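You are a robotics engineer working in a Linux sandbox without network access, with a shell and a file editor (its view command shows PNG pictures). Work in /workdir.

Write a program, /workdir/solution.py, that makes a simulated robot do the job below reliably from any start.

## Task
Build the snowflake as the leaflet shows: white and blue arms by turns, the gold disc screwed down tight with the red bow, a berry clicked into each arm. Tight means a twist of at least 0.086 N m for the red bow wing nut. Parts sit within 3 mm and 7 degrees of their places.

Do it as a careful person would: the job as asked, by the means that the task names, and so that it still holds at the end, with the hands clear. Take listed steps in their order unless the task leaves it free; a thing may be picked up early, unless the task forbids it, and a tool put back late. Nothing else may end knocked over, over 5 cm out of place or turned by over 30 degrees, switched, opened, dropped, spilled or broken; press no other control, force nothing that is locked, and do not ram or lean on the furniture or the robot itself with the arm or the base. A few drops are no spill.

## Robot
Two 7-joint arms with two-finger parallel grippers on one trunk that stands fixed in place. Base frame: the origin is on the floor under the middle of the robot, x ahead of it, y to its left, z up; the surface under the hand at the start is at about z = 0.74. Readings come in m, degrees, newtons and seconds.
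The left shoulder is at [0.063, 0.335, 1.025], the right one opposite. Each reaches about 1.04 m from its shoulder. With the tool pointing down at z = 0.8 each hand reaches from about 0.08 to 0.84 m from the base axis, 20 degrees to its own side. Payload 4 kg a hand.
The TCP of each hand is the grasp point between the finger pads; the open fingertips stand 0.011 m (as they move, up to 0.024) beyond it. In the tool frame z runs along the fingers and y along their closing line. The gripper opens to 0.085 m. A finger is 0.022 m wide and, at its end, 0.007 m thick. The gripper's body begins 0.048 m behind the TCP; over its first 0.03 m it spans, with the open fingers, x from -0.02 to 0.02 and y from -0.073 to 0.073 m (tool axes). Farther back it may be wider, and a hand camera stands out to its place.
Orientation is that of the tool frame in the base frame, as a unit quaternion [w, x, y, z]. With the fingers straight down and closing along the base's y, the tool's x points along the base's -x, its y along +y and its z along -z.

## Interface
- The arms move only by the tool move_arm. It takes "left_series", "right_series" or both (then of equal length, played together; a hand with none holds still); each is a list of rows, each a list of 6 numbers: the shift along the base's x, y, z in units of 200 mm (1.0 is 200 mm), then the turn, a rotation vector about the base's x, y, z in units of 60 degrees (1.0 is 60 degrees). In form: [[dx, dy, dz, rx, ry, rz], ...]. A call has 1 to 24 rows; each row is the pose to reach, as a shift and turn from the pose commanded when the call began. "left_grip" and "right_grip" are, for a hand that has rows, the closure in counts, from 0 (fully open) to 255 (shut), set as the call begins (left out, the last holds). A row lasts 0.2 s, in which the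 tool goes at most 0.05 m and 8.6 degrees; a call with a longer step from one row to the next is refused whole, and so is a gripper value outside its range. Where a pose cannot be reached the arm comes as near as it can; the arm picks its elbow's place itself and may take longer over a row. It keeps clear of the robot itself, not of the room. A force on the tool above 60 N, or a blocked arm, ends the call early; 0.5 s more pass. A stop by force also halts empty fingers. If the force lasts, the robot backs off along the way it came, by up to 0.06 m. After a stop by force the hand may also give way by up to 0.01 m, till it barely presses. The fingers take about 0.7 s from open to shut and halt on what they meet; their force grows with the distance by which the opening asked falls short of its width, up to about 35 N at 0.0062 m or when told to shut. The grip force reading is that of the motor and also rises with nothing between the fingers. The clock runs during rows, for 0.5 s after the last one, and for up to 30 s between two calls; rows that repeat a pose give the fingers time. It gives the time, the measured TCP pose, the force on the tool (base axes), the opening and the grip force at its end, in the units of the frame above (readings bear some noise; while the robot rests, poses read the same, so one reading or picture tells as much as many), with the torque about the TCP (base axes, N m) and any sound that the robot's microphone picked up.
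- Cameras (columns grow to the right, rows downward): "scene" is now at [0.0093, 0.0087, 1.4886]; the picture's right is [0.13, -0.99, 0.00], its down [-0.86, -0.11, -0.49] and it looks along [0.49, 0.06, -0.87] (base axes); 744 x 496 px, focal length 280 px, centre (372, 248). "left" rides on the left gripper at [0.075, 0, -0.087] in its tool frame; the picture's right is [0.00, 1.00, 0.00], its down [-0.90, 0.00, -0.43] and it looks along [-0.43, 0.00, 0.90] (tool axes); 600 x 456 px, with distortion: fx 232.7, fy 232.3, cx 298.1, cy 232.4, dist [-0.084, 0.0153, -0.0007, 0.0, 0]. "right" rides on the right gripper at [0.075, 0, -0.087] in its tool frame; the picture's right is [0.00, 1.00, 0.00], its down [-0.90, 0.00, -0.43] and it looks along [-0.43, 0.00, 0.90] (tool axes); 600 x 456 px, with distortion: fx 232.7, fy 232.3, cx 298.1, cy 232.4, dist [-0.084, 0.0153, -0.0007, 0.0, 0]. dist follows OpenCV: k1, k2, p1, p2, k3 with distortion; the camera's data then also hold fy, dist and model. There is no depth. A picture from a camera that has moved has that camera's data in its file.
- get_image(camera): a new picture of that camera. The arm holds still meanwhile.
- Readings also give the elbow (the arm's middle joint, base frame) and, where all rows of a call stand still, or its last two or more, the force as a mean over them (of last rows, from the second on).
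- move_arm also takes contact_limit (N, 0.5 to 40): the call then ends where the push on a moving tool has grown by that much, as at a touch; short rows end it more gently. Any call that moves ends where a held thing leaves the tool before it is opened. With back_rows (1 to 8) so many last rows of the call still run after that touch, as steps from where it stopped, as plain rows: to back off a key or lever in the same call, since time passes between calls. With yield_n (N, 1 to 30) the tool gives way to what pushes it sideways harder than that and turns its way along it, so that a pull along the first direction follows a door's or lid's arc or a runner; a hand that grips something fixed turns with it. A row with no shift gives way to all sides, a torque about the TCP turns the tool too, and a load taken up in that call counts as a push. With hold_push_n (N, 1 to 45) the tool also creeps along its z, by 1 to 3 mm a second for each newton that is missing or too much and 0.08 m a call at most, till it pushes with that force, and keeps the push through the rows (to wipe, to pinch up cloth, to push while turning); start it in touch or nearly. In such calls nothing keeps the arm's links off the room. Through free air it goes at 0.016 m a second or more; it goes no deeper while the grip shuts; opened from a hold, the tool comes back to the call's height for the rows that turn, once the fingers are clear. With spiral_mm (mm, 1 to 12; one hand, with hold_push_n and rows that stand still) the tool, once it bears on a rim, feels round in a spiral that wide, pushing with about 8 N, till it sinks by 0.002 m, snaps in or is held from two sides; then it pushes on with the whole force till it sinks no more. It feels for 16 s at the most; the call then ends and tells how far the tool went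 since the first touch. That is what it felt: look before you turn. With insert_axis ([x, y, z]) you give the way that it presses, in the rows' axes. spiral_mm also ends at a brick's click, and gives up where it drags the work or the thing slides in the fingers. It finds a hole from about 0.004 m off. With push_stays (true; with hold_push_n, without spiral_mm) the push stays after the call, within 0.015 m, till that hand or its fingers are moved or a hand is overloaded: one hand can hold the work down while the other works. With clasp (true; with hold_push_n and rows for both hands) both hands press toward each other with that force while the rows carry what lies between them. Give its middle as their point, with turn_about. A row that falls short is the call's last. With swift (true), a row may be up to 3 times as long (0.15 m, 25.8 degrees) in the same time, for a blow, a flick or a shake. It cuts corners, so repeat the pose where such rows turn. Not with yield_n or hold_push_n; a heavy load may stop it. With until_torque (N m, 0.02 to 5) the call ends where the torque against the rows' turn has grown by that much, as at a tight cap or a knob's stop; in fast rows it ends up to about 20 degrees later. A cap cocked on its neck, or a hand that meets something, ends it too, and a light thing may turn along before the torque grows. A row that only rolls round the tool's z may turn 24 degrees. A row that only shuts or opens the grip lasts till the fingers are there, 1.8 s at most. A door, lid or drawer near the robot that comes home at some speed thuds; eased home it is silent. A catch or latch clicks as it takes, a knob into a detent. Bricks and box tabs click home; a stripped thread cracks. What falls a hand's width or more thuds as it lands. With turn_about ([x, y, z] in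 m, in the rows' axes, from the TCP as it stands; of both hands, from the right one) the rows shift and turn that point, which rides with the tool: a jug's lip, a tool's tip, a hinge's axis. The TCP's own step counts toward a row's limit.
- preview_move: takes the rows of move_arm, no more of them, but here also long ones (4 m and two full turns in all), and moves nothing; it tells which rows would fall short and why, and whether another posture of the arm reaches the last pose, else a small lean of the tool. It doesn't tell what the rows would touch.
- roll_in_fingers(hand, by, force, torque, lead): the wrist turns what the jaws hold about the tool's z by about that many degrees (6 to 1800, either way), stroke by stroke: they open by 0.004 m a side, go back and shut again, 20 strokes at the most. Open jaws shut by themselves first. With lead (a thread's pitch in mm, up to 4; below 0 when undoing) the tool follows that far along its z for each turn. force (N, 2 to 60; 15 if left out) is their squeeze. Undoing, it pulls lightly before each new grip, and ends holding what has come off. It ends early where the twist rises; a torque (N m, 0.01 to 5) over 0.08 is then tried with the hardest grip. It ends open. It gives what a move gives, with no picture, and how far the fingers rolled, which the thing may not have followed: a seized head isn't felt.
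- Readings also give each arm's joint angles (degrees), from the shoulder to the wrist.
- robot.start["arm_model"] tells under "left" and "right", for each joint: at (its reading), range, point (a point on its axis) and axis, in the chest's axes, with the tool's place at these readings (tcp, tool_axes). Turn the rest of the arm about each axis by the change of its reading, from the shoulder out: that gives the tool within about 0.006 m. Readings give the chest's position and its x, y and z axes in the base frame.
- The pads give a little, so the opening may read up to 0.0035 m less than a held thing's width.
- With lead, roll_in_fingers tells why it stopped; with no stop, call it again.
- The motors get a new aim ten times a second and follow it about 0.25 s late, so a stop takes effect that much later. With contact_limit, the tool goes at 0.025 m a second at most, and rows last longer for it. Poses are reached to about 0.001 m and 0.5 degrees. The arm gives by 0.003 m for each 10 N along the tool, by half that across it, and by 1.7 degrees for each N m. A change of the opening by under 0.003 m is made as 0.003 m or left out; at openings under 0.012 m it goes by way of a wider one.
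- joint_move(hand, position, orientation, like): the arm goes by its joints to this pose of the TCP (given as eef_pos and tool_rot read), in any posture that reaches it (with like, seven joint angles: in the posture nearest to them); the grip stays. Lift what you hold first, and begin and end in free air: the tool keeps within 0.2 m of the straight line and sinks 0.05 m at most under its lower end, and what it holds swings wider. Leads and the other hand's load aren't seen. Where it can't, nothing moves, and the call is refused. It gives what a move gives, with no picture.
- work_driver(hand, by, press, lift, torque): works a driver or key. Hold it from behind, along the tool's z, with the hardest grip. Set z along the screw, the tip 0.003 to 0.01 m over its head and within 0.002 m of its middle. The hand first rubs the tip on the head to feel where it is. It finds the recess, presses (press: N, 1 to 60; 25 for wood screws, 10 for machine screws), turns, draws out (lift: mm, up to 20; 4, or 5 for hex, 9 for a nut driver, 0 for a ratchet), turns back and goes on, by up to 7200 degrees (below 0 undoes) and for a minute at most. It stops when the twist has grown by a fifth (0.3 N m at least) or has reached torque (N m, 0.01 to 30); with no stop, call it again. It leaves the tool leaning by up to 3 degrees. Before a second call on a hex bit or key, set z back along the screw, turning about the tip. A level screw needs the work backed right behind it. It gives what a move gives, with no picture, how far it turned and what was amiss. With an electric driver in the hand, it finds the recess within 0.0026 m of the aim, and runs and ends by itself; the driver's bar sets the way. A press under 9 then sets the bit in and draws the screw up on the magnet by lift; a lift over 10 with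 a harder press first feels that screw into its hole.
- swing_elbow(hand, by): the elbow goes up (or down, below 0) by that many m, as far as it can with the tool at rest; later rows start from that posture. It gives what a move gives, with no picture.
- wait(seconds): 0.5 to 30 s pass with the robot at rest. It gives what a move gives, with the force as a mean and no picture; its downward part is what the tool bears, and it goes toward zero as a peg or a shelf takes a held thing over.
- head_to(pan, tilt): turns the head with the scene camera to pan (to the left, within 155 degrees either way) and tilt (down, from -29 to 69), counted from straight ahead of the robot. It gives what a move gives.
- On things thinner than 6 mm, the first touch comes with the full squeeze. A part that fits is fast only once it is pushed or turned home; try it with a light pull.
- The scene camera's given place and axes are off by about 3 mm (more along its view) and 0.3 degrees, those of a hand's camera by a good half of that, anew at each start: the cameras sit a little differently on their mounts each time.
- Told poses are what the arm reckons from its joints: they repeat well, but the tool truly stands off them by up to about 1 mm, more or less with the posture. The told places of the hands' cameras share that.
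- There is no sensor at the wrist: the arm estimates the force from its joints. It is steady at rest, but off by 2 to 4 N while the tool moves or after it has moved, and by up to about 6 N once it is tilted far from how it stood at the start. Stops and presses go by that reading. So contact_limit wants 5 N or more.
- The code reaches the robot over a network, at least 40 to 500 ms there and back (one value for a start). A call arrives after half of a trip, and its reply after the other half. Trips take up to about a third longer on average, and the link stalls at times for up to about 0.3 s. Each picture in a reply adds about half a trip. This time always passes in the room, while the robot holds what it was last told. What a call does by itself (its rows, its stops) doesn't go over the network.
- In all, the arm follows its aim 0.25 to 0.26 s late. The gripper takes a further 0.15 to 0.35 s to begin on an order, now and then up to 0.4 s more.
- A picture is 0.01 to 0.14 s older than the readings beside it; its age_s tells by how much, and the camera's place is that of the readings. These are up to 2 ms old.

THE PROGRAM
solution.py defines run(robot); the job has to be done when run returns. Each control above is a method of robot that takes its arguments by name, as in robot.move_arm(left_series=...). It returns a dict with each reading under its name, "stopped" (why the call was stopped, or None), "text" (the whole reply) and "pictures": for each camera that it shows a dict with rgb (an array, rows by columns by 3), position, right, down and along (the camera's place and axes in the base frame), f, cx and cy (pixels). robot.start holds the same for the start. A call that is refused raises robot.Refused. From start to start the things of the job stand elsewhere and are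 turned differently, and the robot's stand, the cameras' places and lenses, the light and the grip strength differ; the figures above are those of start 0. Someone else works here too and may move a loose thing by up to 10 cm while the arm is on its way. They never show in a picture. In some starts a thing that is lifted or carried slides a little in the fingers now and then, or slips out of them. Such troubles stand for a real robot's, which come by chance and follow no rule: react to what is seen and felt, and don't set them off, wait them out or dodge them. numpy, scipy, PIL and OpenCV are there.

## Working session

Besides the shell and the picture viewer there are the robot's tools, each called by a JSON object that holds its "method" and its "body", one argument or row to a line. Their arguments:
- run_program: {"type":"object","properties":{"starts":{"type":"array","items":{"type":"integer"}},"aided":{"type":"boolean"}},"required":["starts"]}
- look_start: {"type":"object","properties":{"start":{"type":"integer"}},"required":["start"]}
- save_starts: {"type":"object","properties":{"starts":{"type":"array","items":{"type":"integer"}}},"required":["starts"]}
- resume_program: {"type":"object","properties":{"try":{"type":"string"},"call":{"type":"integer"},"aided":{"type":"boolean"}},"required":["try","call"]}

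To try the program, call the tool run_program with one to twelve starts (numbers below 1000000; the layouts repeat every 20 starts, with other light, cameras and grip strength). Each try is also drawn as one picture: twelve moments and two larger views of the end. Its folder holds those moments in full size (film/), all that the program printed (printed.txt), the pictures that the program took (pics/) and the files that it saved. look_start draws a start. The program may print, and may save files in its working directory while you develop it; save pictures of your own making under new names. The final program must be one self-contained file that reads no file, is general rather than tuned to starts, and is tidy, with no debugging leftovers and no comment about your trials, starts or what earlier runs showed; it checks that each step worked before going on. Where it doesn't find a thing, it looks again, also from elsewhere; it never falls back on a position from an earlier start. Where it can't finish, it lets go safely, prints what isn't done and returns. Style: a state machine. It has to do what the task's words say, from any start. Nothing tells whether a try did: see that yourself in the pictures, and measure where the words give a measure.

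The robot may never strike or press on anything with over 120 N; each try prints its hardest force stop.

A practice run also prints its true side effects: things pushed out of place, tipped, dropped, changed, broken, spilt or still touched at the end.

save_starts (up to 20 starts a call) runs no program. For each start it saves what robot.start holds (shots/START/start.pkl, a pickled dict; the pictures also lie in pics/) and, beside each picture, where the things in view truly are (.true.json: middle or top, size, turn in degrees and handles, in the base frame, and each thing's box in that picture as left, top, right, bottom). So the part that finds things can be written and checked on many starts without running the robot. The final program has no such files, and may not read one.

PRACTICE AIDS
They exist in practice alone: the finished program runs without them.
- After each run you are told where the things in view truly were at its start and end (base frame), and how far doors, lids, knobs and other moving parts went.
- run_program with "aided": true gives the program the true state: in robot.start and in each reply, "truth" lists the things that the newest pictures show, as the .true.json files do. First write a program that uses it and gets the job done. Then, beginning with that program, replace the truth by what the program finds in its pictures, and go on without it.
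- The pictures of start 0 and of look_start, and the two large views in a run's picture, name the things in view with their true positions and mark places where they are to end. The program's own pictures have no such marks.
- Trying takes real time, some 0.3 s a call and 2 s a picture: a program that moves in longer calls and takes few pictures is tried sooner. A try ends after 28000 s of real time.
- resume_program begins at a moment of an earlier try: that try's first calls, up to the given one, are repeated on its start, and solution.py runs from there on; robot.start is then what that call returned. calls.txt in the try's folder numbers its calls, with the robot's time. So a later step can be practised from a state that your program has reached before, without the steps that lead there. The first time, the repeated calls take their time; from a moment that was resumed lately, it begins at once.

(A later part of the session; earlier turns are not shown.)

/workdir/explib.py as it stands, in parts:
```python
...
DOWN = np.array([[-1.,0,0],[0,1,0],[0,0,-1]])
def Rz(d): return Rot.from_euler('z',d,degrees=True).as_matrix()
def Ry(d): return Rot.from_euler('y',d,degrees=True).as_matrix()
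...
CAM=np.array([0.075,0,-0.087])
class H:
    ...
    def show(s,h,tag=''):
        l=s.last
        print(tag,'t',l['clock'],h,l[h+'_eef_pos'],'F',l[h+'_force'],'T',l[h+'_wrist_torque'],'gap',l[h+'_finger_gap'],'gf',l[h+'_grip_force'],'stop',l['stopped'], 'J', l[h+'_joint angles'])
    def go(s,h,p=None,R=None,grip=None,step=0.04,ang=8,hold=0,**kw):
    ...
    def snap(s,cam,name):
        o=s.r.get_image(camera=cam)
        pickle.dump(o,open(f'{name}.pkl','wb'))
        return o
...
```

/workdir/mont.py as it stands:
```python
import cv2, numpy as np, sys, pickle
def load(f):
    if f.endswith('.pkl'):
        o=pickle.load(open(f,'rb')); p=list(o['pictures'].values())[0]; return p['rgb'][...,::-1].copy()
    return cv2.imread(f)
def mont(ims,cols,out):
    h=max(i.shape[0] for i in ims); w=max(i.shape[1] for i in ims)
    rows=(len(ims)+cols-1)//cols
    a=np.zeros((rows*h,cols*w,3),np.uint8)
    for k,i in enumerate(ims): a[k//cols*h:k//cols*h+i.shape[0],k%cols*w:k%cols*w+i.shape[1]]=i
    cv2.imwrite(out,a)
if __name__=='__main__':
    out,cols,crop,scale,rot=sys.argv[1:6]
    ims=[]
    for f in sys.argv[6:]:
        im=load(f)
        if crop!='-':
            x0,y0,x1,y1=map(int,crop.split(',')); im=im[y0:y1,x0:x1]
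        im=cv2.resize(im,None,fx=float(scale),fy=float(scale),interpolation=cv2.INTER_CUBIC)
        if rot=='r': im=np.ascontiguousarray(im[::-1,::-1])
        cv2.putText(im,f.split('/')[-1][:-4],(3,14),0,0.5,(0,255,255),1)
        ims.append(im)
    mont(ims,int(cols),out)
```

View /workdir/v/a.png

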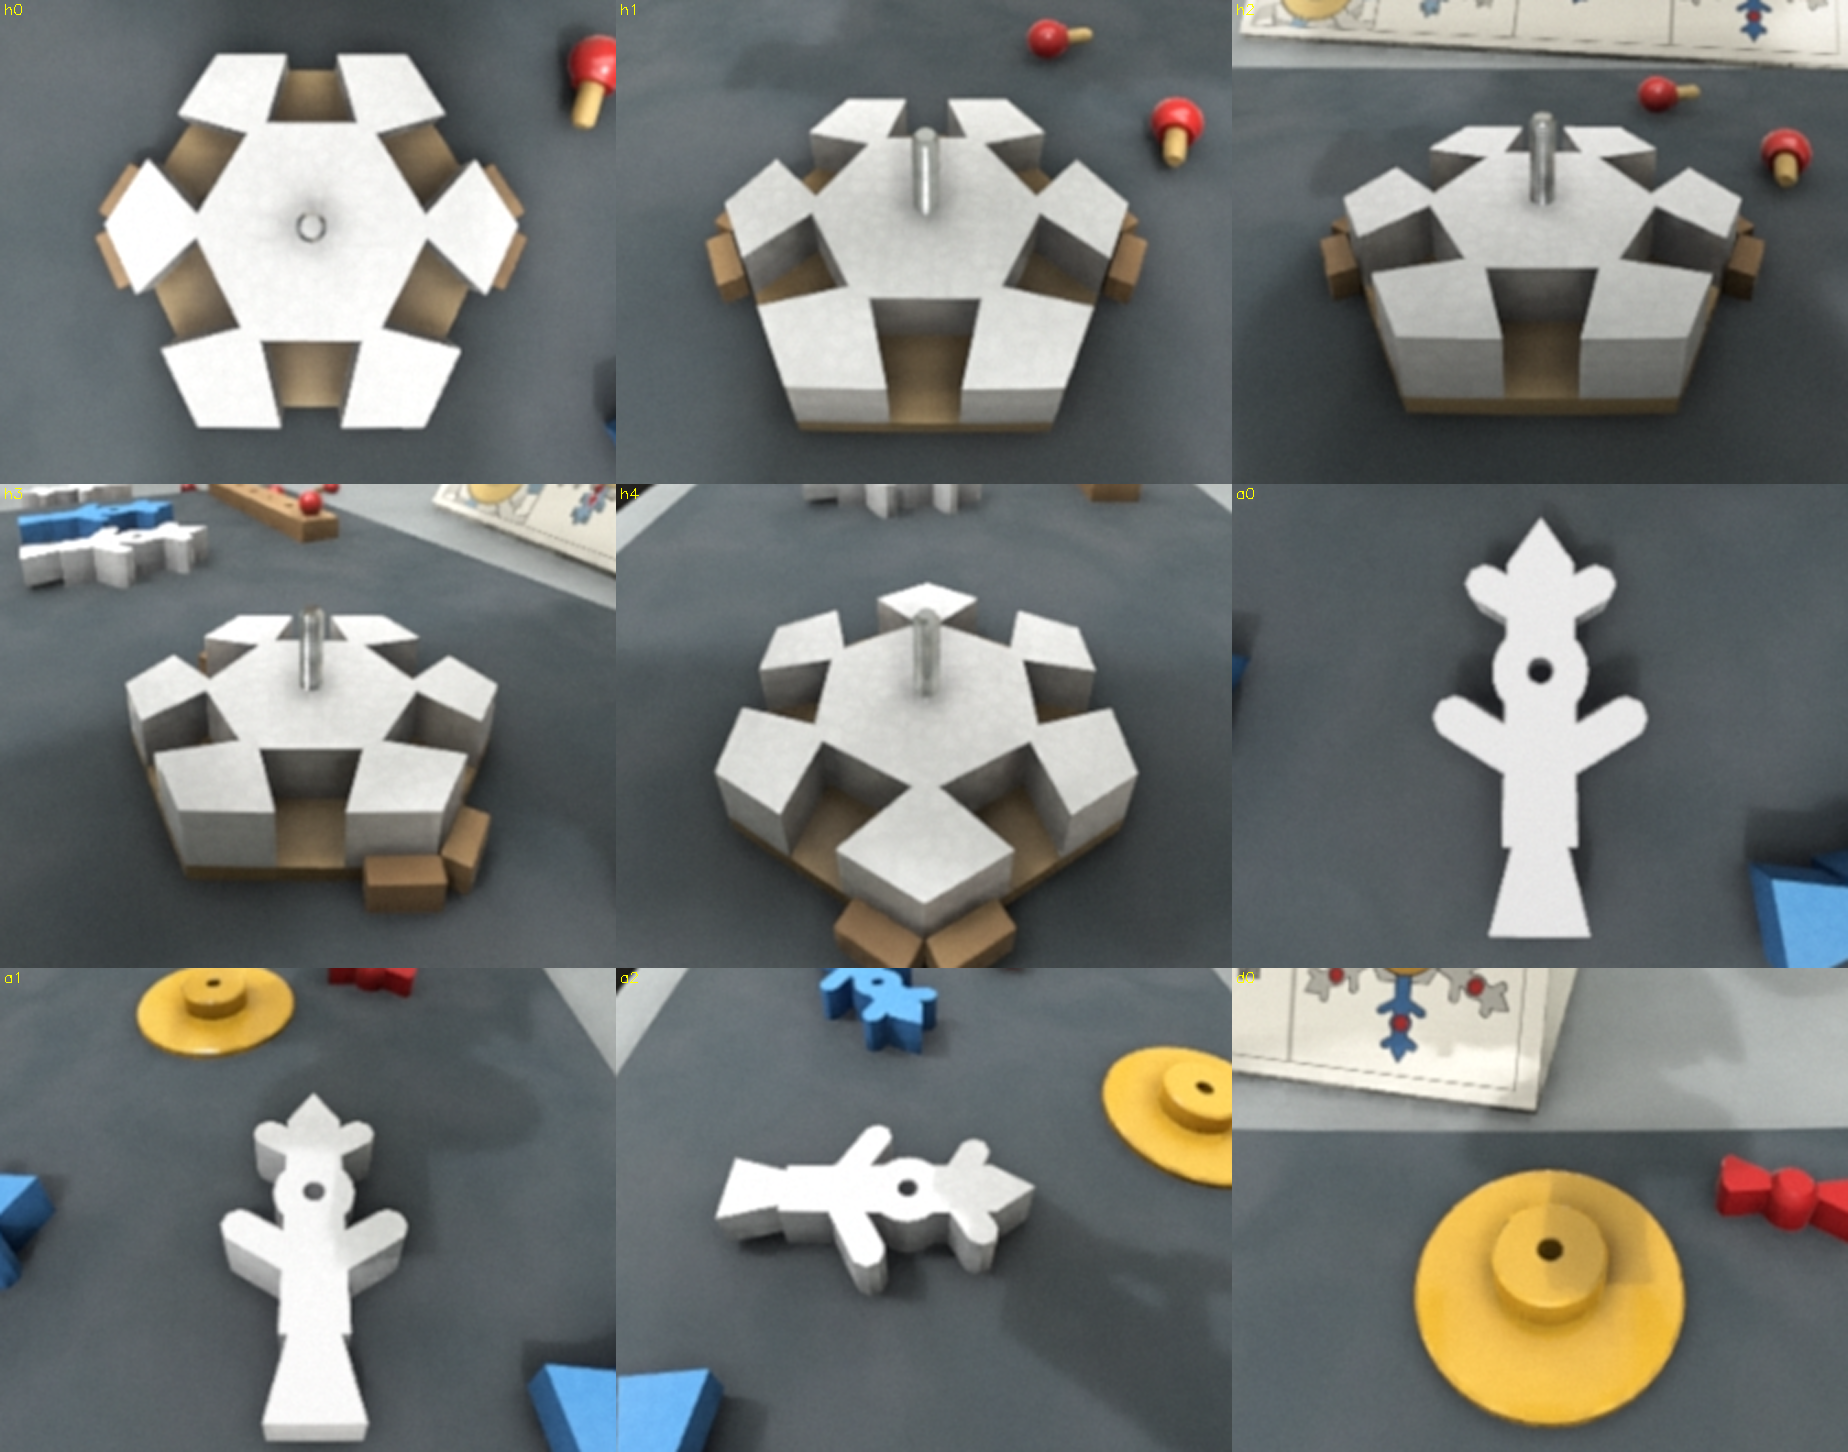

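View /workdir/v/b.png

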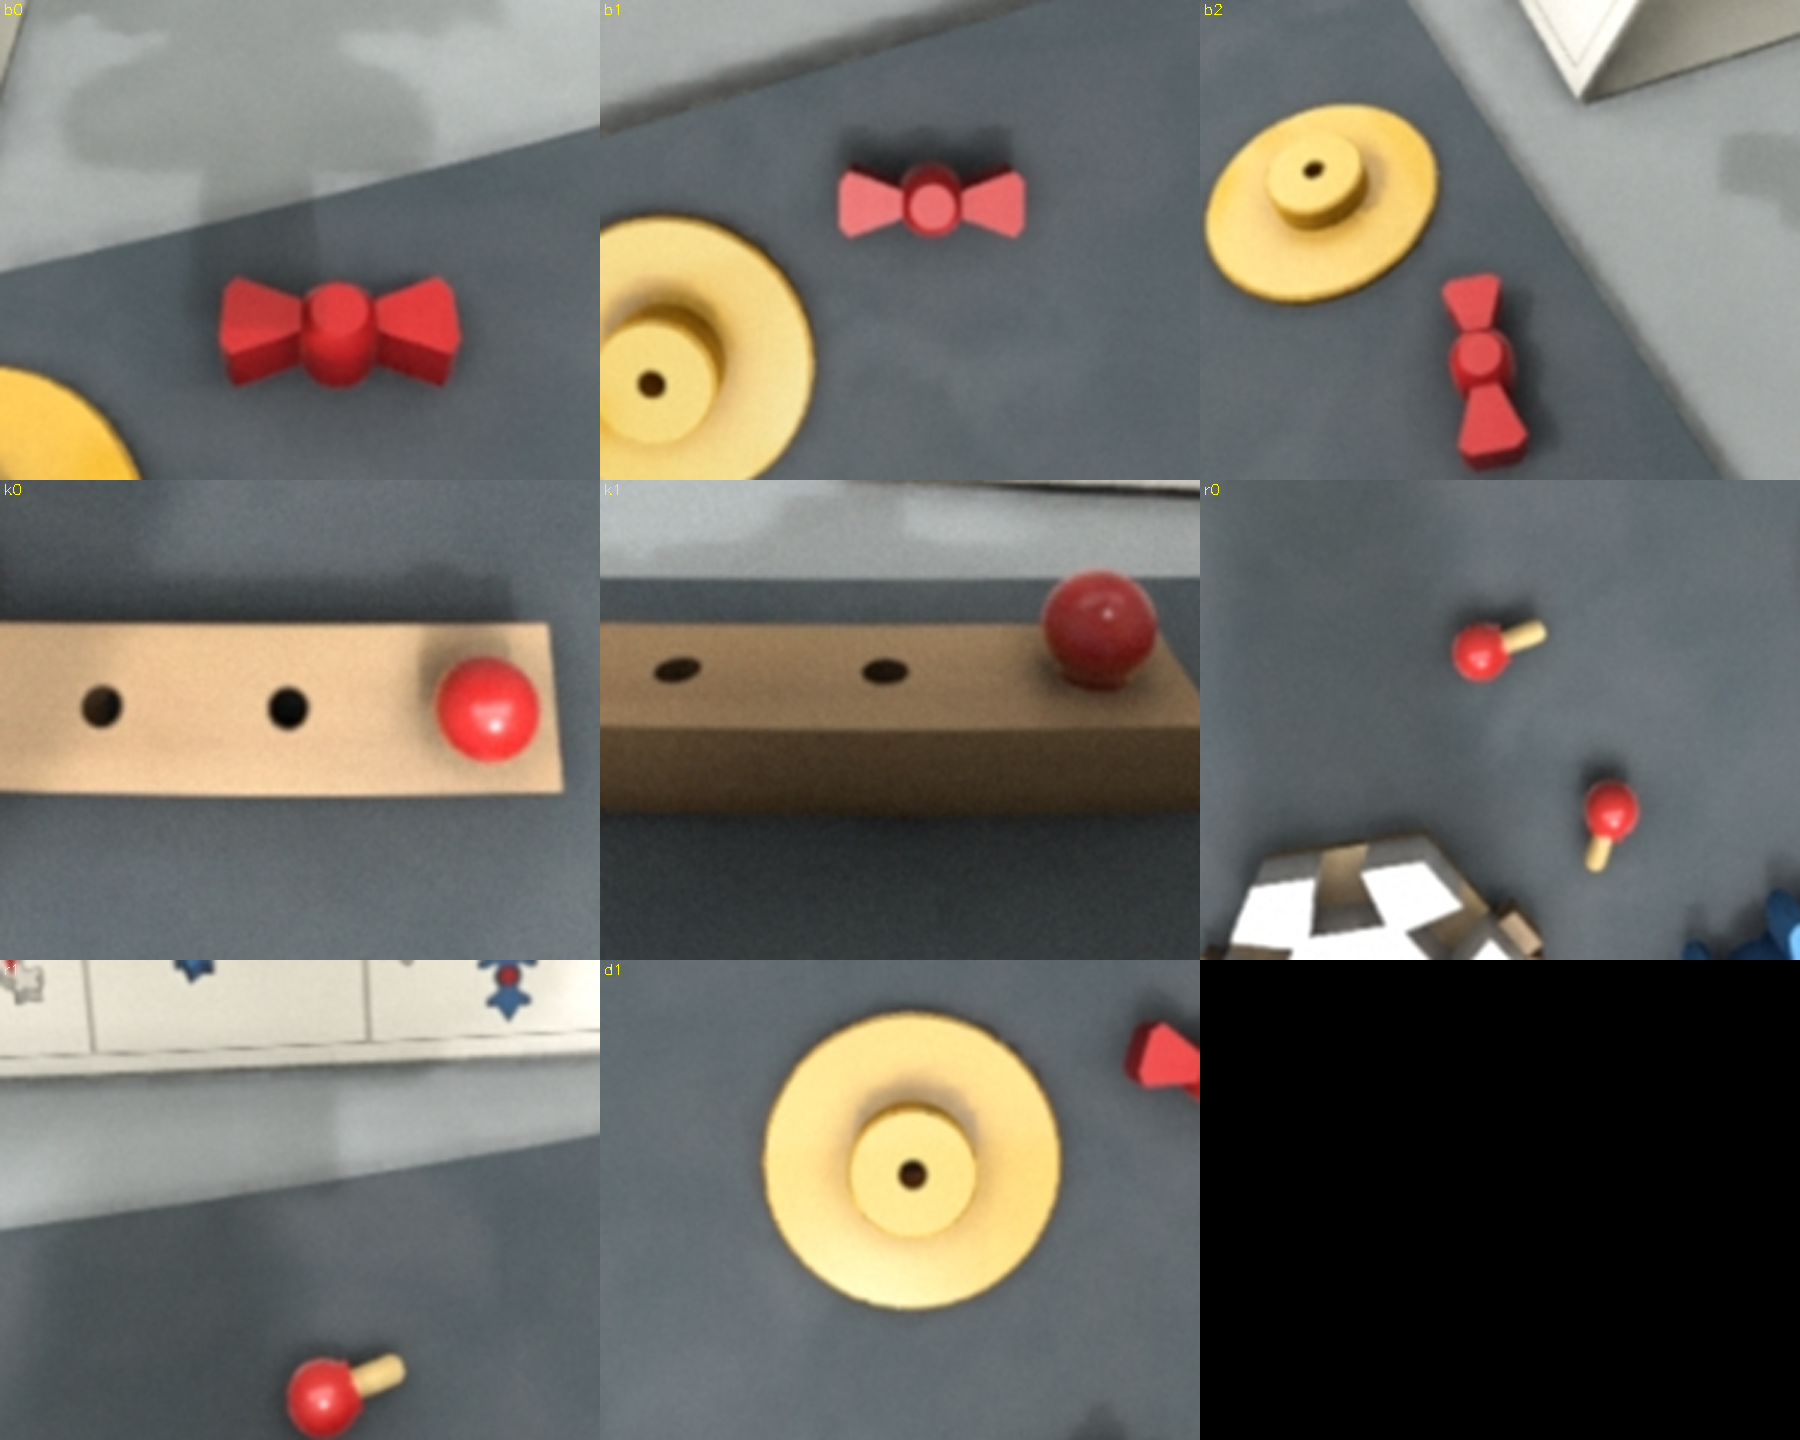

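```bash
cd /workdir; cat > vis.py <<'EOF'
import numpy as np, cv2, pickle
from scipy.spatial.transform import Rotation as Rot
np.set_printoptions(precision=4, suppress=True, linewidth=160)
class Cam:
    def __init__(s,p):
        s.rgb=p['rgb']; s.c=np.array(p['position'],float)
        R=np.array([p['right'],p['down'],p['along']],float).T
        u,_,vt=np.linalg.svd(R); s.R=u@vt
        s.fx=p['f']; s.fy=p.get('fy',p['f']); s.cx=p['cx']; s.cy=p['cy']; s.d=np.array(p.get('dist',[0,0,0,0,0]),float)
    def proj(s,P):
        q=(np.asarray(P)-s.c)@s.R
        x=q[...,0]/q[...,2]; y=q[...,1]/q[...,2]; r=x*x+y*y
        k1,k2,p1,p2,k3=s.d; g=1+r*(k1+r*(k2+r*k3))
        return np.stack([s.fx*(x*g+2*p1*x*y+p2*(r+2*x*x))+s.cx, s.fy*(y*g+p1*(r+2*y*y)+2*p2*x*y)+s.cy],-1)
    def ortho(s,cx,cy,z,half,res):
        n=int(round(2*half/res)); g=(np.arange(n)-(n-1)/2)*res
        P=np.stack(np.broadcast_arrays(cx-g[:,None],cy-g[None,:],z),-1)
        uv=s.proj(P).astype(np.float32)
        return cv2.remap(s.rgb,uv[...,0],uv[...,1],cv2.INTER_CUBIC)
def loadcam(f):
    o=pickle.load(open(f,'rb')); return Cam(list(o['pictures'].values())[0])
def grid(im,res,step=0.005):
    im=im[...,::-1].copy(); n=im.shape[0]; c=(n-1)/2; ov=im.copy()
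    k=int(c*res/step)
    for i in range(-k,k+1):
        p=int(round(c+i*step/res)); col=(0,0,255) if i%2==0 else (0,200,0)
        cv2.line(ov,(p,0),(p,n),col,1); cv2.line(ov,(0,p),(n,p),col,1)
    im=cv2.addWeighted(im,0.7,ov,0.3,0)
    for i in range(-k,k+1):
        if i%2==0:
            p=int(round(c+i*step/res)); cv2.putText(im,str(round(-i*step*1000)),(p+2,12),0,0.4,(0,255,255),1); cv2.putText(im,str(round(-i*step*1000)),(2,p-2),0,0.4,(0,255,255),1)
    return im
EOF
python3 -c "
from vis import *
from mont import mont
d='runs/003_start0/'
a=grid(loadcam(d+'h0.pkl').ortho(0.378,0,0.767,0.055,0.000125),0.000125)
b=grid(loadcam(d+'a0.pkl').ortho(0.359,-0.235,0.767,0.055,0.000125),0.000125)
mont([a,b],2,'v/a.png')
import json
for s in range(20):
    o=pickle.load(open(f'shots/{s}/start.pkl','rb'))
    for h in ['left','right']:
        p=o['pictures'][h]; q=o[h+'_tool_rot']; R=Rot.from_quat([*q[1:],q[0]]).as_matrix()
        if h=='left' or s<3: print(s,h,R.T@(p['position']-np.array(o[h+'_eef_pos'])),R.T@p['along'],R.T@p['right'],p['f'],p['fy'],p['cx'],p['cy'],p['dist'],p['rgb'].shape, o['pictures']['scene']['f'],o['pictures']['scene']['position'])
"

```

```text
0 left [ 0.0758  0.0004 -0.0873] [-0.4297  0.0002  0.9029] [-0.0006  1.     -0.0004] 232.7 232.3 298.1 232.4 [-0.084   0.0153 -0.0007  0.      0.    ] (456, 600, 3) 280.0 [0.0093 0.0087 1.4886]
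0 right [ 0.0755  0.0003 -0.0869] [-0.431  -0.0005  0.9024] [-0.0016  1.     -0.0002] 232.7 232.3 298.1 232.4 [-0.084   0.0153 -0.0007  0.      0.    ] (456, 600, 3) 280.0 [0.0093 0.0087 1.4886]
1 left [ 0.0758 -0.0002 -0.0871] [-0.4311 -0.0011  0.9022] [-0.0002  1.      0.0011] 232.7 232.3 298.1 232.4 [-0.084   0.0153 -0.0007  0.      0.    ] (456, 600, 3) 336.3 [ 0.0185 -0.0118  1.4997]
1 right [ 0.0753  0.0001 -0.0871] [-0.4301 -0.0011  0.9029] [0.0007 1.     0.0015] 232.7 232.3 298.1 232.4 [-0.084   0.0153 -0.0007  0.      0.    ] (456, 600, 3) 336.3 [ 0.0185 -0.0118  1.4997]
2 left [ 0.0743  0.0004 -0.0874] [-0.4305 -0.0015  0.9027] [-0.0004  1.      0.0015] 232.7 232.3 298.1 232.4 [-0.084   0.0153 -0.0007  0.      0.    ] (456, 600, 3) 374.9 [0.0174 0.0044 1.4972]
2 right [ 0.0749  0.     -0.0871] [-0.4312 -0.0002  0.9023] [0.0011 1.     0.0007] 232.7 232.3 298.1 232.4 [-0.084   0.0153 -0.0007  0.      0.    ] (456, 600, 3) 374.9 [0.0174 0.0044 1.4972]
3 left [ 0.0758  0.0007 -0.087 ] [-0.4306 -0.0012  0.9025] [0.0004 1.     0.0014] 232.7 232.3 298.1 232.4 [-0.084   0.0153 -0.0007  0.      0.    ] (456, 600, 3) 303.5 [ 0.0093 -0.0028  1.488 ]
4 left [ 0.0752 -0.0005 -0.0874] [-0.4303  0.0006  0.9027] [-0.0007  1.     -0.001 ] 232.7 232.3 298.1 232.4 [-0.084   0.0153 -0.0007  0.      0.    ] (456, 600, 3) 338.7 [ 0.0078 -0.0084  1.487 ]
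5 left [ 0.0754  0.0009 -0.0874] [-0.4294 -0.0008  0.9031] [-0.0009  1.      0.0005] 232.7 232.3 298.1 232.4 [-0.084   0.0153 -0.0007  0.      0.    ] (456, 600, 3) 343.8 [0.0073 0.0093 1.4868]
6 left [ 0.0754  0.0008 -0.0872] [-0.4296 -0.0017  0.903 ] [0.0003 1.     0.002 ] 232.7 232.3 298.1 232.4 [-0.084   0.0153 -0.0007  0.      0.    ] (456, 600, 3) 365.3 [ 0.0018 -0.019   1.484 ]
7 left [ 0.0757  0.0003 -0.0874] [-0.4281 -0.0013  0.9038] [-0.0015  1.      0.0007] 232.7 232.3 298.1 232.4 [-0.084   0.0153 -0.0007  0.      0.    ] (456, 600, 3) 348.0 [ 0.0131 -0.008   1.4925]
8 left [ 0.0751 -0.0002 -0.0873] [-0.4304 -0.0004  0.9027] [-0.0004  1.      0.0002] 232.7 232.3 298.1 232.4 [-0.084   0.0153 -0.0007  0.      0.    ] (456, 600, 3) 360.7 [ 0.0162 -0.0034  1.4955]
9 left [ 0.0744  0.0004 -0.0872] [-0.4312 -0.0017  0.9023] [-0.0002  1.      0.0018] 232.7 232.3 298.1 232.4 [-0.084   0.0153 -0.0007  0.      0.    ] (456, 600, 3) 370.5 [0.0084 0.0081 1.4876]
10 left [ 0.0751  0.0007 -0.0873] [-0.4306 -0.0005  0.9025] [-0.0004  1.      0.0004] 232.7 232.3 298.1 232.4 [-0.084   0.0153 -0.0007  0.      0.    ] (456, 600, 3) 283.9 [ 0.0086 -0.0074  1.4877]
11 left [ 0.0758  0.0001 -0.0871] [-0.4297 -0.0002  0.9029] [0.0004 1.     0.0005] 232.7 232.3 298.1 232.4 [-0.084   0.0153 -0.0007  0.      0.    ] (456, 600, 3) 344.6 [ 0.0153 -0.027   1.5009]
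12 left [ 0.0744  0.0003 -0.0874] [-0.43   -0.0008  0.9028] [-0.0002  1.      0.0009] 232.7 232.3 298.1 232.4 [-0.084   0.0153 -0.0007  0.      0.    ] (456, 600, 3) 360.8 [ 0.0028 -0.0123  1.4813]
13 left [ 0.0759  0.     -0.0872] [-0.4307  0.0003  0.9026] [0.0008 1.     0.0001] 232.7 232.3 298.1 232.4 [-0.084   0.0153 -0.0007  0.      0.    ] (456, 600, 3) 368.7 [ 0.0105 -0.0027  1.4893]
14 left [ 0.0744  0.0002 -0.0875] [-0.4294  0.      0.9032] [0.0005 1.     0.0002] 232.7 232.3 298.1 232.4 [-0.084   0.0153 -0.0007  0.      0.    ] (456, 600, 3) 302.9 [ 0.0103 -0.0033  1.489 ]
15 left [ 0.0757 -0.0006 -0.0873] [-0.431   0.0007  0.9024] [ 0.0005  1.     -0.0006] 232.7 232.3 298.1 232.4 [-0.084   0.0153 -0.0007  0.      0.    ] (456, 600, 3) 285.2 [ 0.0159 -0.0008  1.4951]
16 left [ 0.0746  0.0011 -0.0871] [-0.4283 -0.0003  0.9036] [0.0004 1.     0.0005] 232.7 232.3 298.1 232.4 [-0.084   0.0153 -0.0007  0.      0.    ] (456, 600, 3) 318.2 [ 0.0036 -0.02    1.4857]
17 left [ 0.0744  0.0001 -0.0872] [-0.4308 -0.0002  0.9025] [0.0022 1.     0.0013] 232.7 232.3 298.1 232.4 [-0.084   0.0153 -0.0007  0.      0.    ] (456, 600, 3) 338.6 [0.0133 0.0032 1.4923]
18 left [ 0.0753  0.0007 -0.0874] [-0.4304 -0.0017  0.9026] [-0.0012  1.      0.0013] 232.7 232.3 298.1 232.4 [-0.084   0.0153 -0.0007  0.      0.    ] (456, 600, 3) 365.2 [ 0.0141 -0.0045  1.4932]
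19 left [ 0.0745  0.0008 -0.0872] [-0.4297 -0.0016  0.903 ] [-0.0007  1.      0.0014] 232.7 232.3 298.1 232.4 [-0.084   0.0153 -0.0007  0.      0.    ] (456, 600, 3) 348.3 [ 0.0122 -0.0047  1.4912]
```

View /workdir/v/a.png

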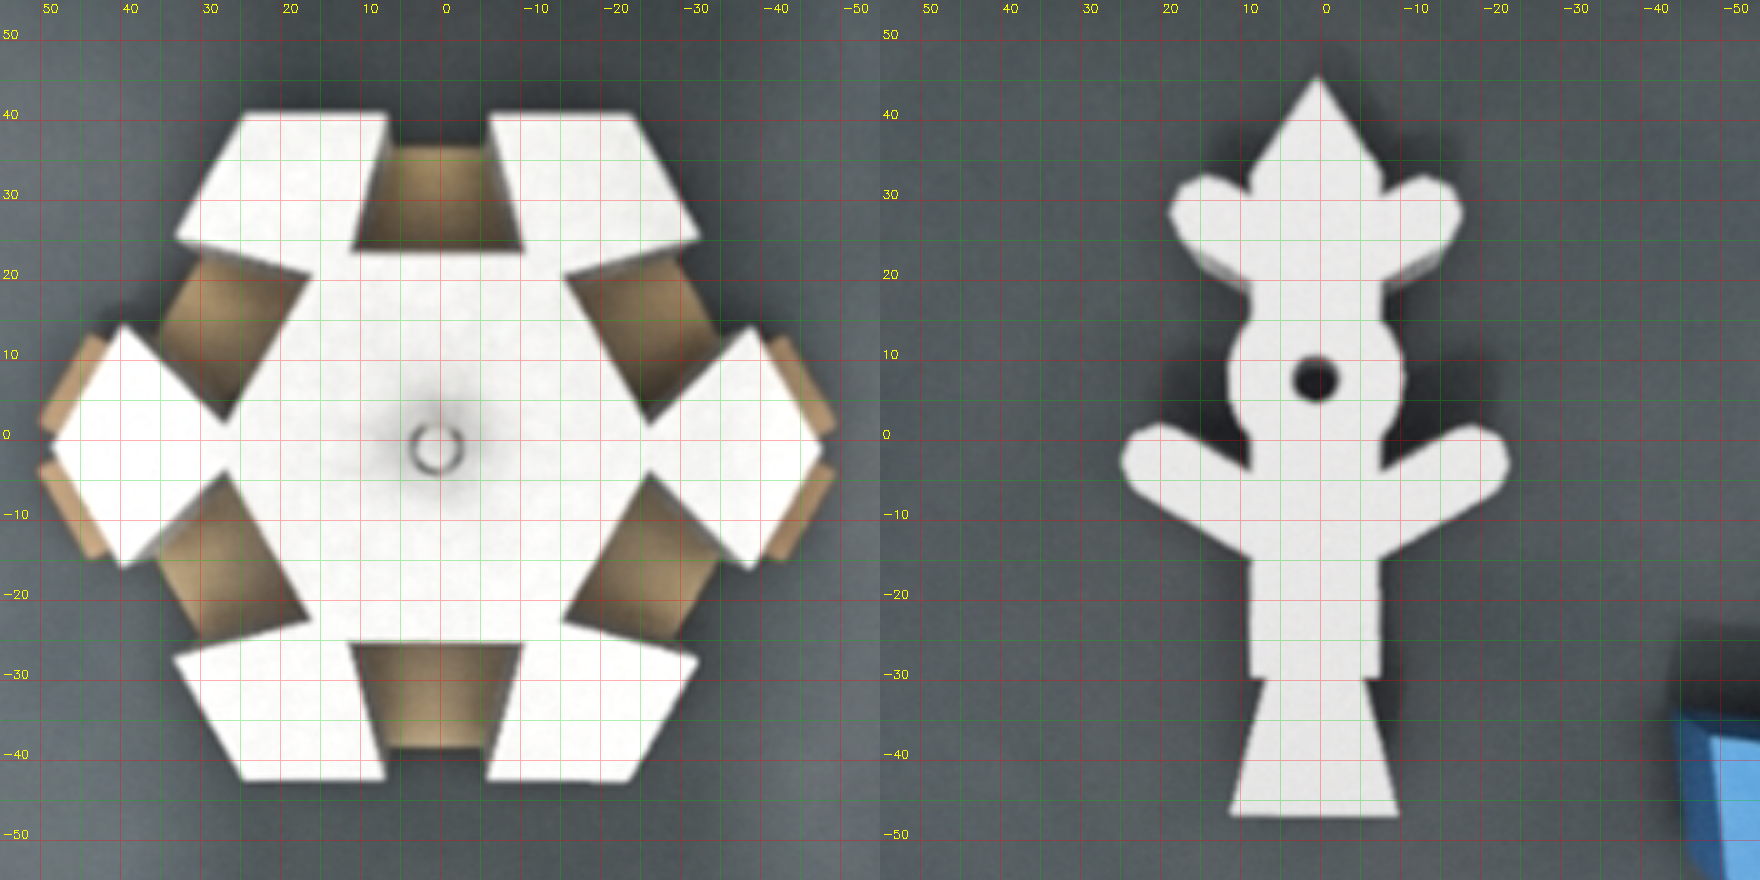

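```bash
cd /workdir; cat > e3.py <<'EOF'
def run(robot):
    h=H(robot)
    h.go('right',[0.42,-0.04,0.92],DOWN)
    # left camera looks at the right gripper from +y
    R=Rz(-90)@Ry(-(90-25.5))@DOWN
    c=np.array([0.42,0.24,1.0]); p=c-R@CAM
    print(robot.preview_move(left_series=[[*((p-h.cmd['left'][0])/0.2),*(np.degrees(Rot.from_matrix(R@h.cmd['left'][1].T).as_rotvec())/60)]])['text'])
    h.go('left',[0.42,0.3,1.05]); h.go('left',p,R); h.show('left')
    for g in (0,100,200,255):
        h.go('right',grip=g,hold=3); h.show('right',g); h.snap('right',f'own{g}'); o=h.snap('left',f'side{g}'); pickle.dump(h.last,open(f'side{g}_r.pk','wb'))
    h.go('right',R=Rz(90)@DOWN)
    for g in (0,100,200,255):
        h.go('right',grip=g,hold=3); h.show('right',g); h.snap('left',f'front{g}'); pickle.dump(h.last,open(f'front{g}_r.pk','wb'))
    h.go('right',R=DOWN)
    h.go('left',[0.42,0.4,1.05],DOWN)
    h.go('right',[0.30,0.0,0.85],DOWN)
    for g in (255,230,200,170,140,100,50,0):
        h.go('right',[0.29,0.0,0.783],DOWN,grip=g,hold=3); h.show('right',f'g{g} above')
        o=h.go('right',[0.29,0.0,0.755],DOWN,step=0.0012,contact_limit=6); h.show('right',f'g{g} touch')
        if g==255: print(o['text'])
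        h.last=robot.wait(seconds=0.5); h.show('right','wait')
        h.go('right',h.cmd['right'][0]+[0,0,0.005],hold=2); h.show('right','up5')
        h.go('right',[0.29,0.0,0.783])
EOF
cat explib.py e3.py > solution.py
```

```text
(no output)
```

{"method": "run_program", "body": {
  "starts": [0],
  "aided": true
}}

```text
start 0: the program ran to its end; ended at 118 s after 68 calls; force stops 0; side effects: none; picture: runs/004_start0/film.png
truly, at the start (base frame, m): white snowflake arm middle [0.359, 0.386, 0.749], turned 97.0 degrees; blue snowflake arm middle [0.36, 0.235, 0.758], turned -90.0 degrees; white snowflake arm middle [0.36, 0.165, 0.758], turned -90.0 degrees; blue snowflake arm middle [0.346, -0.116, 0.758], turned -147.0 degrees; white snowflake arm middle [0.359, -0.235, 0.758], turned -90.0 degrees; blue snowflake arm middle [0.318, -0.333, 0.758], turned -173.0 degrees; gold cover disc middle [0.48, -0.19, 0.756], turned -90.0 degrees; red berry peg middle [0.464, 0.376, 0.746], turned 86.0 degrees; red berry peg middle [0.502, 0.276, 0.757], turned 70.0 degrees; red berry peg middle [0.58, 0.321, 0.746], turned -148.0 degrees; red berry peg middle [0.476, -0.054, 0.757], turned -78.0 degrees; red berry peg middle [0.416, -0.079, 0.757], turned 156.0 degrees; red berry peg middle [0.478, 0.175, 0.765], turned -90.0 degrees; red bow wing nut middle [0.501, -0.264, 0.756], turned 73.0 degrees; snowflake hub middle [0.378, 0.0, 0.769], turned -90.0 degrees; snowflake work board middle [0.388, 0.0, 0.751], turned -90.0 degrees
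truly, at the end (base frame, m): white snowflake arm middle [0.359, 0.386, 0.749], turned 97.0 degrees; blue snowflake arm middle [0.36, 0.235, 0.758], turned -90.0 degrees; white snowflake arm middle [0.36, 0.165, 0.758], turned -90.0 degrees; blue snowflake arm middle [0.346, -0.116, 0.758], turned -147.0 degrees; white snowflake arm middle [0.359, -0.235, 0.758], turned -90.0 degrees; blue snowflake arm middle [0.318, -0.333, 0.758], turned -173.0 degrees; gold cover disc middle [0.48, -0.19, 0.756], turned -90.0 degrees; red berry peg middle [0.476, -0.054, 0.757], turned -78.0 degrees; red berry peg middle [0.416, -0.079, 0.757], turned 156.0 degrees; red berry peg middle [0.478, 0.175, 0.765], turned -90.0 degrees; red bow wing nut middle [0.501, -0.264, 0.756], turned 73.0 degrees; snowflake hub middle [0.378, 0.0, 0.769], turned -90.0 degrees; snowflake work board middle [0.388, 0.0, 0.751], turned -90.0 degrees; snowflake leaflet middle [0.686, 0.003, 0.873], turned -101.0 degrees
.39, 0.1] gap 0.0521 gf 0.1 stop stopped in row 13 (right hand): the force on the tool changed by as much as was asked; the commanded pose now lies on the row's line, as far along as the tool got J [14.2, 63.3, -69.7, 113.3, 70.8, 62.4, 62.2]
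wait t 94.0 right [0.2902, -0.0003, 0.7696] F [1.7, -1.5, 1.4] T [0.42, 0.38, 0.09] gap 0.0521 gf 0.1 stop None J [14.2, 63.3, -69.7, 113.3, 70.8, 62.4, 62.2]
up5 t 95.5 right [0.2896, -0.0005, 0.7748] F [0.1, -0.5, 0.8] T [0.32, 0.14, -0.04] gap 0.0521 gf 0.1 stop None J [14.0, 62.7, -70.1, 113.2, 70.0, 62.7, 62.6]
g50 above t 98.2 right [0.29, 0.0004, 0.7826] F [0.0, -1.4, 0.5] T [0.38, -0.04, -0.12] gap 0.0689 gf 0.0 stop None J [14.0, 61.7, -70.7, 113.1, 69.3, 63.2, 62.7]
STOP stopped in row 19 (right hand): the force on the tool changed by as much as was asked; the commanded pose now lies on the row's line, as far along as the tool got
g50 touch t 102.9 right [0.2895, 0.0, 0.7656] F [-0.4, -0.3, 1.8] T [0.26, -0.01, -0.07] gap 0.0689 gf 0.2 stop stopped in row 19 (right hand): the force on the tool changed by as much as was asked; the commanded pose now lies on the row's line, as far along as the tool got J [14.8, 63.1, -68.7, 113.7, 71.5, 61.5, 61.4]
wait t 104.2 right [0.2896, 0.0001, 0.7656] F [-0.6, -0.3, 1.7] T [0.25, 0.03, -0.06] gap 0.0692 gf 0.3 stop None J [14.8, 63.1, -68.6, 113.7, 71.5, 61.6, 61.4]
up5 t 105.7 right [0.29, -0.0, 0.7703] F [-0.5, -2.2, 0.2] T [0.53, -0.05, -0.13] gap 0.0689 gf 0.1 stop None J [14.6, 62.6, -69.1, 113.6, 70.9, 61.8, 61.7]
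g0 above t 108.5 right [0.2903, 0.0004, 0.7834] F [0.3, -1.1, 0.5] T [0.22, 0.17, -0.17] gap 0.0848 gf 0.0 stop None J [13.8, 61.6, -70.5, 112.7, 68.5, 62.9, 63.7]
STOP stopped in row 23 (right hand): the force on the tool changed by as much as was asked; the commanded pose now lies on the row's line, as far along as the tool got
g0 touch t 113.9 right [0.2902, 0.0003, 0.76] F [1.1, 0.0, 2.2] T [0.04, 0.27, -0.04] gap 0.0851 gf 0.0 stop stopped in row 23 (right hand): the force on the tool changed by as much as was asked; the commanded pose now lies on the row's line, as far along as the tool got J [14.9, 63.5, -67.7, 113.4, 71.6, 60.7, 61.9]
wait t 115.4 right [0.2902, 0.0003, 0.76] F [1.1, 0.0, 1.9] T [0.04, 0.26, -0.04] gap 0.0851 gf 0.7 stop None J [14.9, 63.5, -67.7, 113.4, 71.6, 60.7, 61.8]
up5 t 116.8 right [0.2898, 0.0004, 0.7643] F [0.4, -1.8, -0.1] T [0.32, 0.23, -0.16] gap 0.0848 gf 0.0 stop None J [14.8, 63.0, -68.1, 113.4, 70.9, 61.0, 62.2]
```

```bash
cd /workdir; cut -c1-150 runs/004_start0/printed.txt | head -60; python3 mont.py v/a.png 4 - 0.8 r runs/004_start0/{own,side,front}{0,100,200,255}.pkl
```

```text
every row is in reach
 t 7.3 left [0.4203, 0.1292, 1.0302] F [-1.2, 0.5, 0.5] T [-0.32, 0.0, 0.53] gap 0.0851 gf 0.1 stop None J [21.8, 29.3, 47.2, 118.6, -71.5, 97.8, -30.
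0 t 9.0 right [0.4199, -0.04, 0.9197] F [-0.4, -0.8, -0.1] T [0.17, -0.01, -0.24] gap 0.0851 gf 0.1 stop None J [33.3, 28.2, -8.1, 94.3, 4.7, 57.9, 13
100 t 12.1 right [0.4199, -0.04, 0.9198] F [-0.4, -0.9, -0.1] T [0.17, -0.01, -0.23] gap 0.0524 gf 0.0 stop None J [33.3, 28.2, -8.1, 94.3, 4.7, 57.9,
200 t 15.4 right [0.4199, -0.04, 0.9197] F [-0.5, -0.6, -0.1] T [0.14, -0.02, -0.24] gap 0.0185 gf 0.1 stop None J [33.3, 28.2, -8.1, 94.3, 4.7, 57.9,
255 t 18.5 right [0.4199, -0.04, 0.9198] F [-0.4, -0.7, -0.2] T [0.15, -0.01, -0.23] gap 0.0 gf 26.0 stop None J [33.3, 28.2, -8.1, 94.3, 4.7, 57.9, 1
0 t 25.6 right [0.4201, -0.04, 0.9197] F [-0.1, 0.0, 0.8] T [0.17, 0.09, -0.14] gap 0.0851 gf 0.0 stop None J [-1.1, 68.2, -98.2, 92.6, 67.5, 96.7, 17
100 t 28.4 right [0.4201, -0.04, 0.9197] F [-0.2, 0.1, 1.1] T [0.15, 0.08, -0.14] gap 0.0524 gf 0.1 stop None J [-1.1, 68.2, -98.2, 92.6, 67.5, 96.7, 
200 t 31.2 right [0.4201, -0.04, 0.9197] F [-0.3, -0.1, 0.8] T [0.18, 0.06, -0.14] gap 0.0185 gf 0.2 stop None J [-1.1, 68.2, -98.2, 92.6, 67.5, 96.7,
255 t 34.0 right [0.4201, -0.04, 0.9197] F [-0.3, 0.1, 0.8] T [0.17, 0.06, -0.14] gap 0.0 gf 24.6 stop None J [-1.1, 68.2, -98.2, 92.6, 67.5, 96.7, 17
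g255 above t 45.2 right [0.2896, -0.0003, 0.7826] F [-0.6, -1.8, -0.3] T [0.23, -0.03, -0.1] gap 0.0 gf 25.4 stop None J [13.4, 63.1, -72.4, 113.1, 70
STOP stopped in row 10 (right hand): the force on the tool changed by as much as was asked; the commanded pose now lies on the row's line, as far alon
g255 touch t 48.1 right [0.2896, 0.0, 0.773] F [0.8, -1.0, 0.8] T [0.16, 0.13, 0.01] gap 0.0 gf 24.5 stop stopped in row 10 (right hand): the force on
clock: 48.1
left_eef_pos: [0.4198, 0.4, 1.0502]
left_tool_rot: [0.0, 0.001, 1.0, -0.002]
left_force: [-1.7, -1.0, -0.4]
left_wrist_torque: [0.11, -0.2, 0.14]
left_finger_gap: 0.0851
left_grip_force: 0.1
left_joint angles: [50.7, 26.5, 91.5, 98.1, -26.9, 83.6, -135.6]
left_elbow: [0.192, 0.1879, 1.3979]
right_eef_pos: [0.2896, 0.0, 0.773]
right_tool_rot: [0.001, 0.0, 1.0, 0.0]
right_force: [0.8, -1.0, 0.8]
right_wrist_torque: [0.16, 0.13, 0.01]
right_finger_gap: 0.0
right_grip_force: 24.5
right_joint angles: [13.9, 64.0, -71.3, 113.3, 71.4, 64.0, 61.4]
right_elbow: [0.4269, -0.2491, 1.215]
right joints allow a turn about the tool's z of: [350.0, -120.0]
chest position: [-0.0, -0.0, 1.0247]
chest axes: [[1.0, 0.0, 0.0], [0.0, 1.0, 0.0], [0.0, 0.0, 1.0]]
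head pan, tilt: [7.6, 60.7]
stopped in row 10 (right hand): the force on the tool changed by as much as was asked; the commanded pose now lies on the row's line, as far along as 
wait t 49.5 right [0.2897, 0.0, 0.773] F [0.8, -1.1, 0.9] T [0.17, 0.14, 0.01] gap 0.0 gf 25.0 stop None J [13.9, 64.0, -71.3, 113.3, 71.4, 64.0, 61.4
up5 t 51.0 right [0.2896, -0.0, 0.7777] F [0.7, -0.6, -0.2] T [0.12, 0.08, 0.02] gap 0.0 gf 25.4 stop None J [13.7, 63.5, -71.7, 113.2, 70.7, 64.3, 61
g230 above t 53.7 right [0.2903, 0.0004, 0.7827] F [0.2, -0.1, 0.3] T [0.02, 0.08, 0.02] gap 0.0081 gf 0.0 stop None J [13.5, 63.0, -72.2, 112.9, 69.9
STOP stopped in row 11 (right hand): the force on the tool changed by as much as was asked; the commanded pose now lies on the row's line, as far alon
g230 touch t 56.9 right [0.2905, 0.0002, 0.7732] F [0.3, -1.8, 1.8] T [0.47, 0.11, -0.01] gap 0.0081 gf 0.1 stop stopped in row 11 (right hand): the f
wait t 58.2 right [0.2905, 0.0003, 0.7732] F [0.3, -1.7, 1.2] T [0.45, 0.1, 0.01] gap 0.0081 gf 0.0 stop None J [13.9, 63.7, -71.0, 113.2, 71.2, 63.8,
up5 t 59.7 right [0.2902, 0.0, 0.7783] F [-0.2, -0.8, 0.4] T [0.42, 0.05, -0.13] gap 0.0081 gf 0.1 stop None J [13.7, 63.2, -71.5, 113.1, 70.4, 64.1, 
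g200 above t 62.4 right [0.2895, -0.0001, 0.7827] F [0.6, -1.1, 0.4] T [0.32, 0.06, -0.12] gap 0.0179 gf 0.0 stop None J [13.4, 62.9, -72.0, 112.8, 69
STOP stopped in row 12 (right hand): the force on the tool changed by as much as was asked; the commanded pose now lies on the row's line, as far alon
g200 touch t 65.6 right [0.2897, 0.0001, 0.773] F [-1.0, -0.7, 1.0] T [0.29, 0.04, -0.1] gap 0.0179 gf 0.1 stop stopped in row 12 (right hand): the fo
wait t 66.9 right [0.2897, 0.0001, 0.773] F [-1.3, -0.5, 0.9] T [0.27, -0.01, -0.1] gap 0.0179 gf 0.0 stop None J [13.8, 63.7, -70.9, 113.1, 70.7, 63.
up5 t 68.4 right [0.2896, -0.0001, 0.7783] F [0.6, -0.6, -0.7] T [0.35, 0.28, -0.16] gap 0.0179 gf 0.0 stop None J [13.7, 63.1, -71.4, 113.0, 70.0, 63
g170 above t 71.1 right [0.2902, -0.0, 0.7833] F [-0.4, -1.2, -0.2] T [0.43, 0.08, -0.15] gap 0.028 gf 0.1 stop None J [13.4, 62.6, -71.8, 112.8, 69.3
STOP stopped in row 13 (right hand): the force on the tool changed by as much as was asked; the commanded pose now lies on the row's line, as far alon
g170 touch t 74.5 right [0.2904, -0.0004, 0.7727] F [0.8, -0.9, 0.9] T [0.24, 0.22, -0.06] gap 0.028 gf 0.2 stop stopped in row 13 (right hand): the f
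wait t 75.9 right [0.2904, -0.0004, 0.7727] F [0.7, -1.2, 0.6] T [0.28, 0.2, -0.06] gap 0.028 gf 0.1 stop None J [13.8, 63.5, -70.5, 113.1, 70.7, 63.3
up5 t 77.4 right [0.2902, -0.0006, 0.7778] F [-0.1, -0.3, 0.0] T [0.18, 0.1, -0.08] gap 0.028 gf 0.0 stop None J [13.6, 62.9, -71.0, 113.1, 69.9, 63.6
g140 above t 80.1 right [0.2898, 0.0002, 0.783] F [-0.9, 0.3, -0.5] T [0.22, 0.0, -0.17] gap 0.0381 gf 0.0 stop None J [13.6, 62.4, -71.5, 112.8, 69.1
STOP stopped in row 13 (right hand): the force on the tool changed by as much as was asked; the commanded pose now lies on the row's line, as far alon
g140 touch t 83.5 right [0.2898, 0.0002, 0.7718] F [1.1, -0.5, 2.5] T [0.29, 0.27, -0.05] gap 0.0381 gf 0.1 stop stopped in row 13 (right hand): the f
wait t 85.0 right [0.2899, 0.0002, 0.7718] F [1.1, -0.5, 2.2] T [0.29, 0.28, -0.05] gap 0.0381 gf 0.1 stop None J [14.1, 63.4, -70.2, 113.1, 70.6, 62.
up5 t 86.4 right [0.2898, 0.0002, 0.7765] F [0.3, -0.8, 0.1] T [0.27, 0.08, -0.16] gap 0.0381 gf 0.0 stop None J [13.9, 62.8, -70.6, 113.0, 69.9, 63.2
g100 above t 89.1 right [0.2899, 0.0002, 0.7832] F [-0.2, 0.3, -0.1] T [0.14, -0.03, -0.15] gap 0.0521 gf 0.0 stop None J [13.6, 62.2, -71.3, 112.9, 6
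STOP stopped in row 13 (right hand): the force on the tool changed by as much as was asked; the commanded pose now lies on the row's line, as far alon
g100 touch t 92.6 right [0.2901, -0.0004, 0.7696] F [1.5, -1.9, 1.5] T [0.46, 0.39, 0.1] gap 0.0521 gf 0.1 stop stopped in row 13 (right hand): the fo
```

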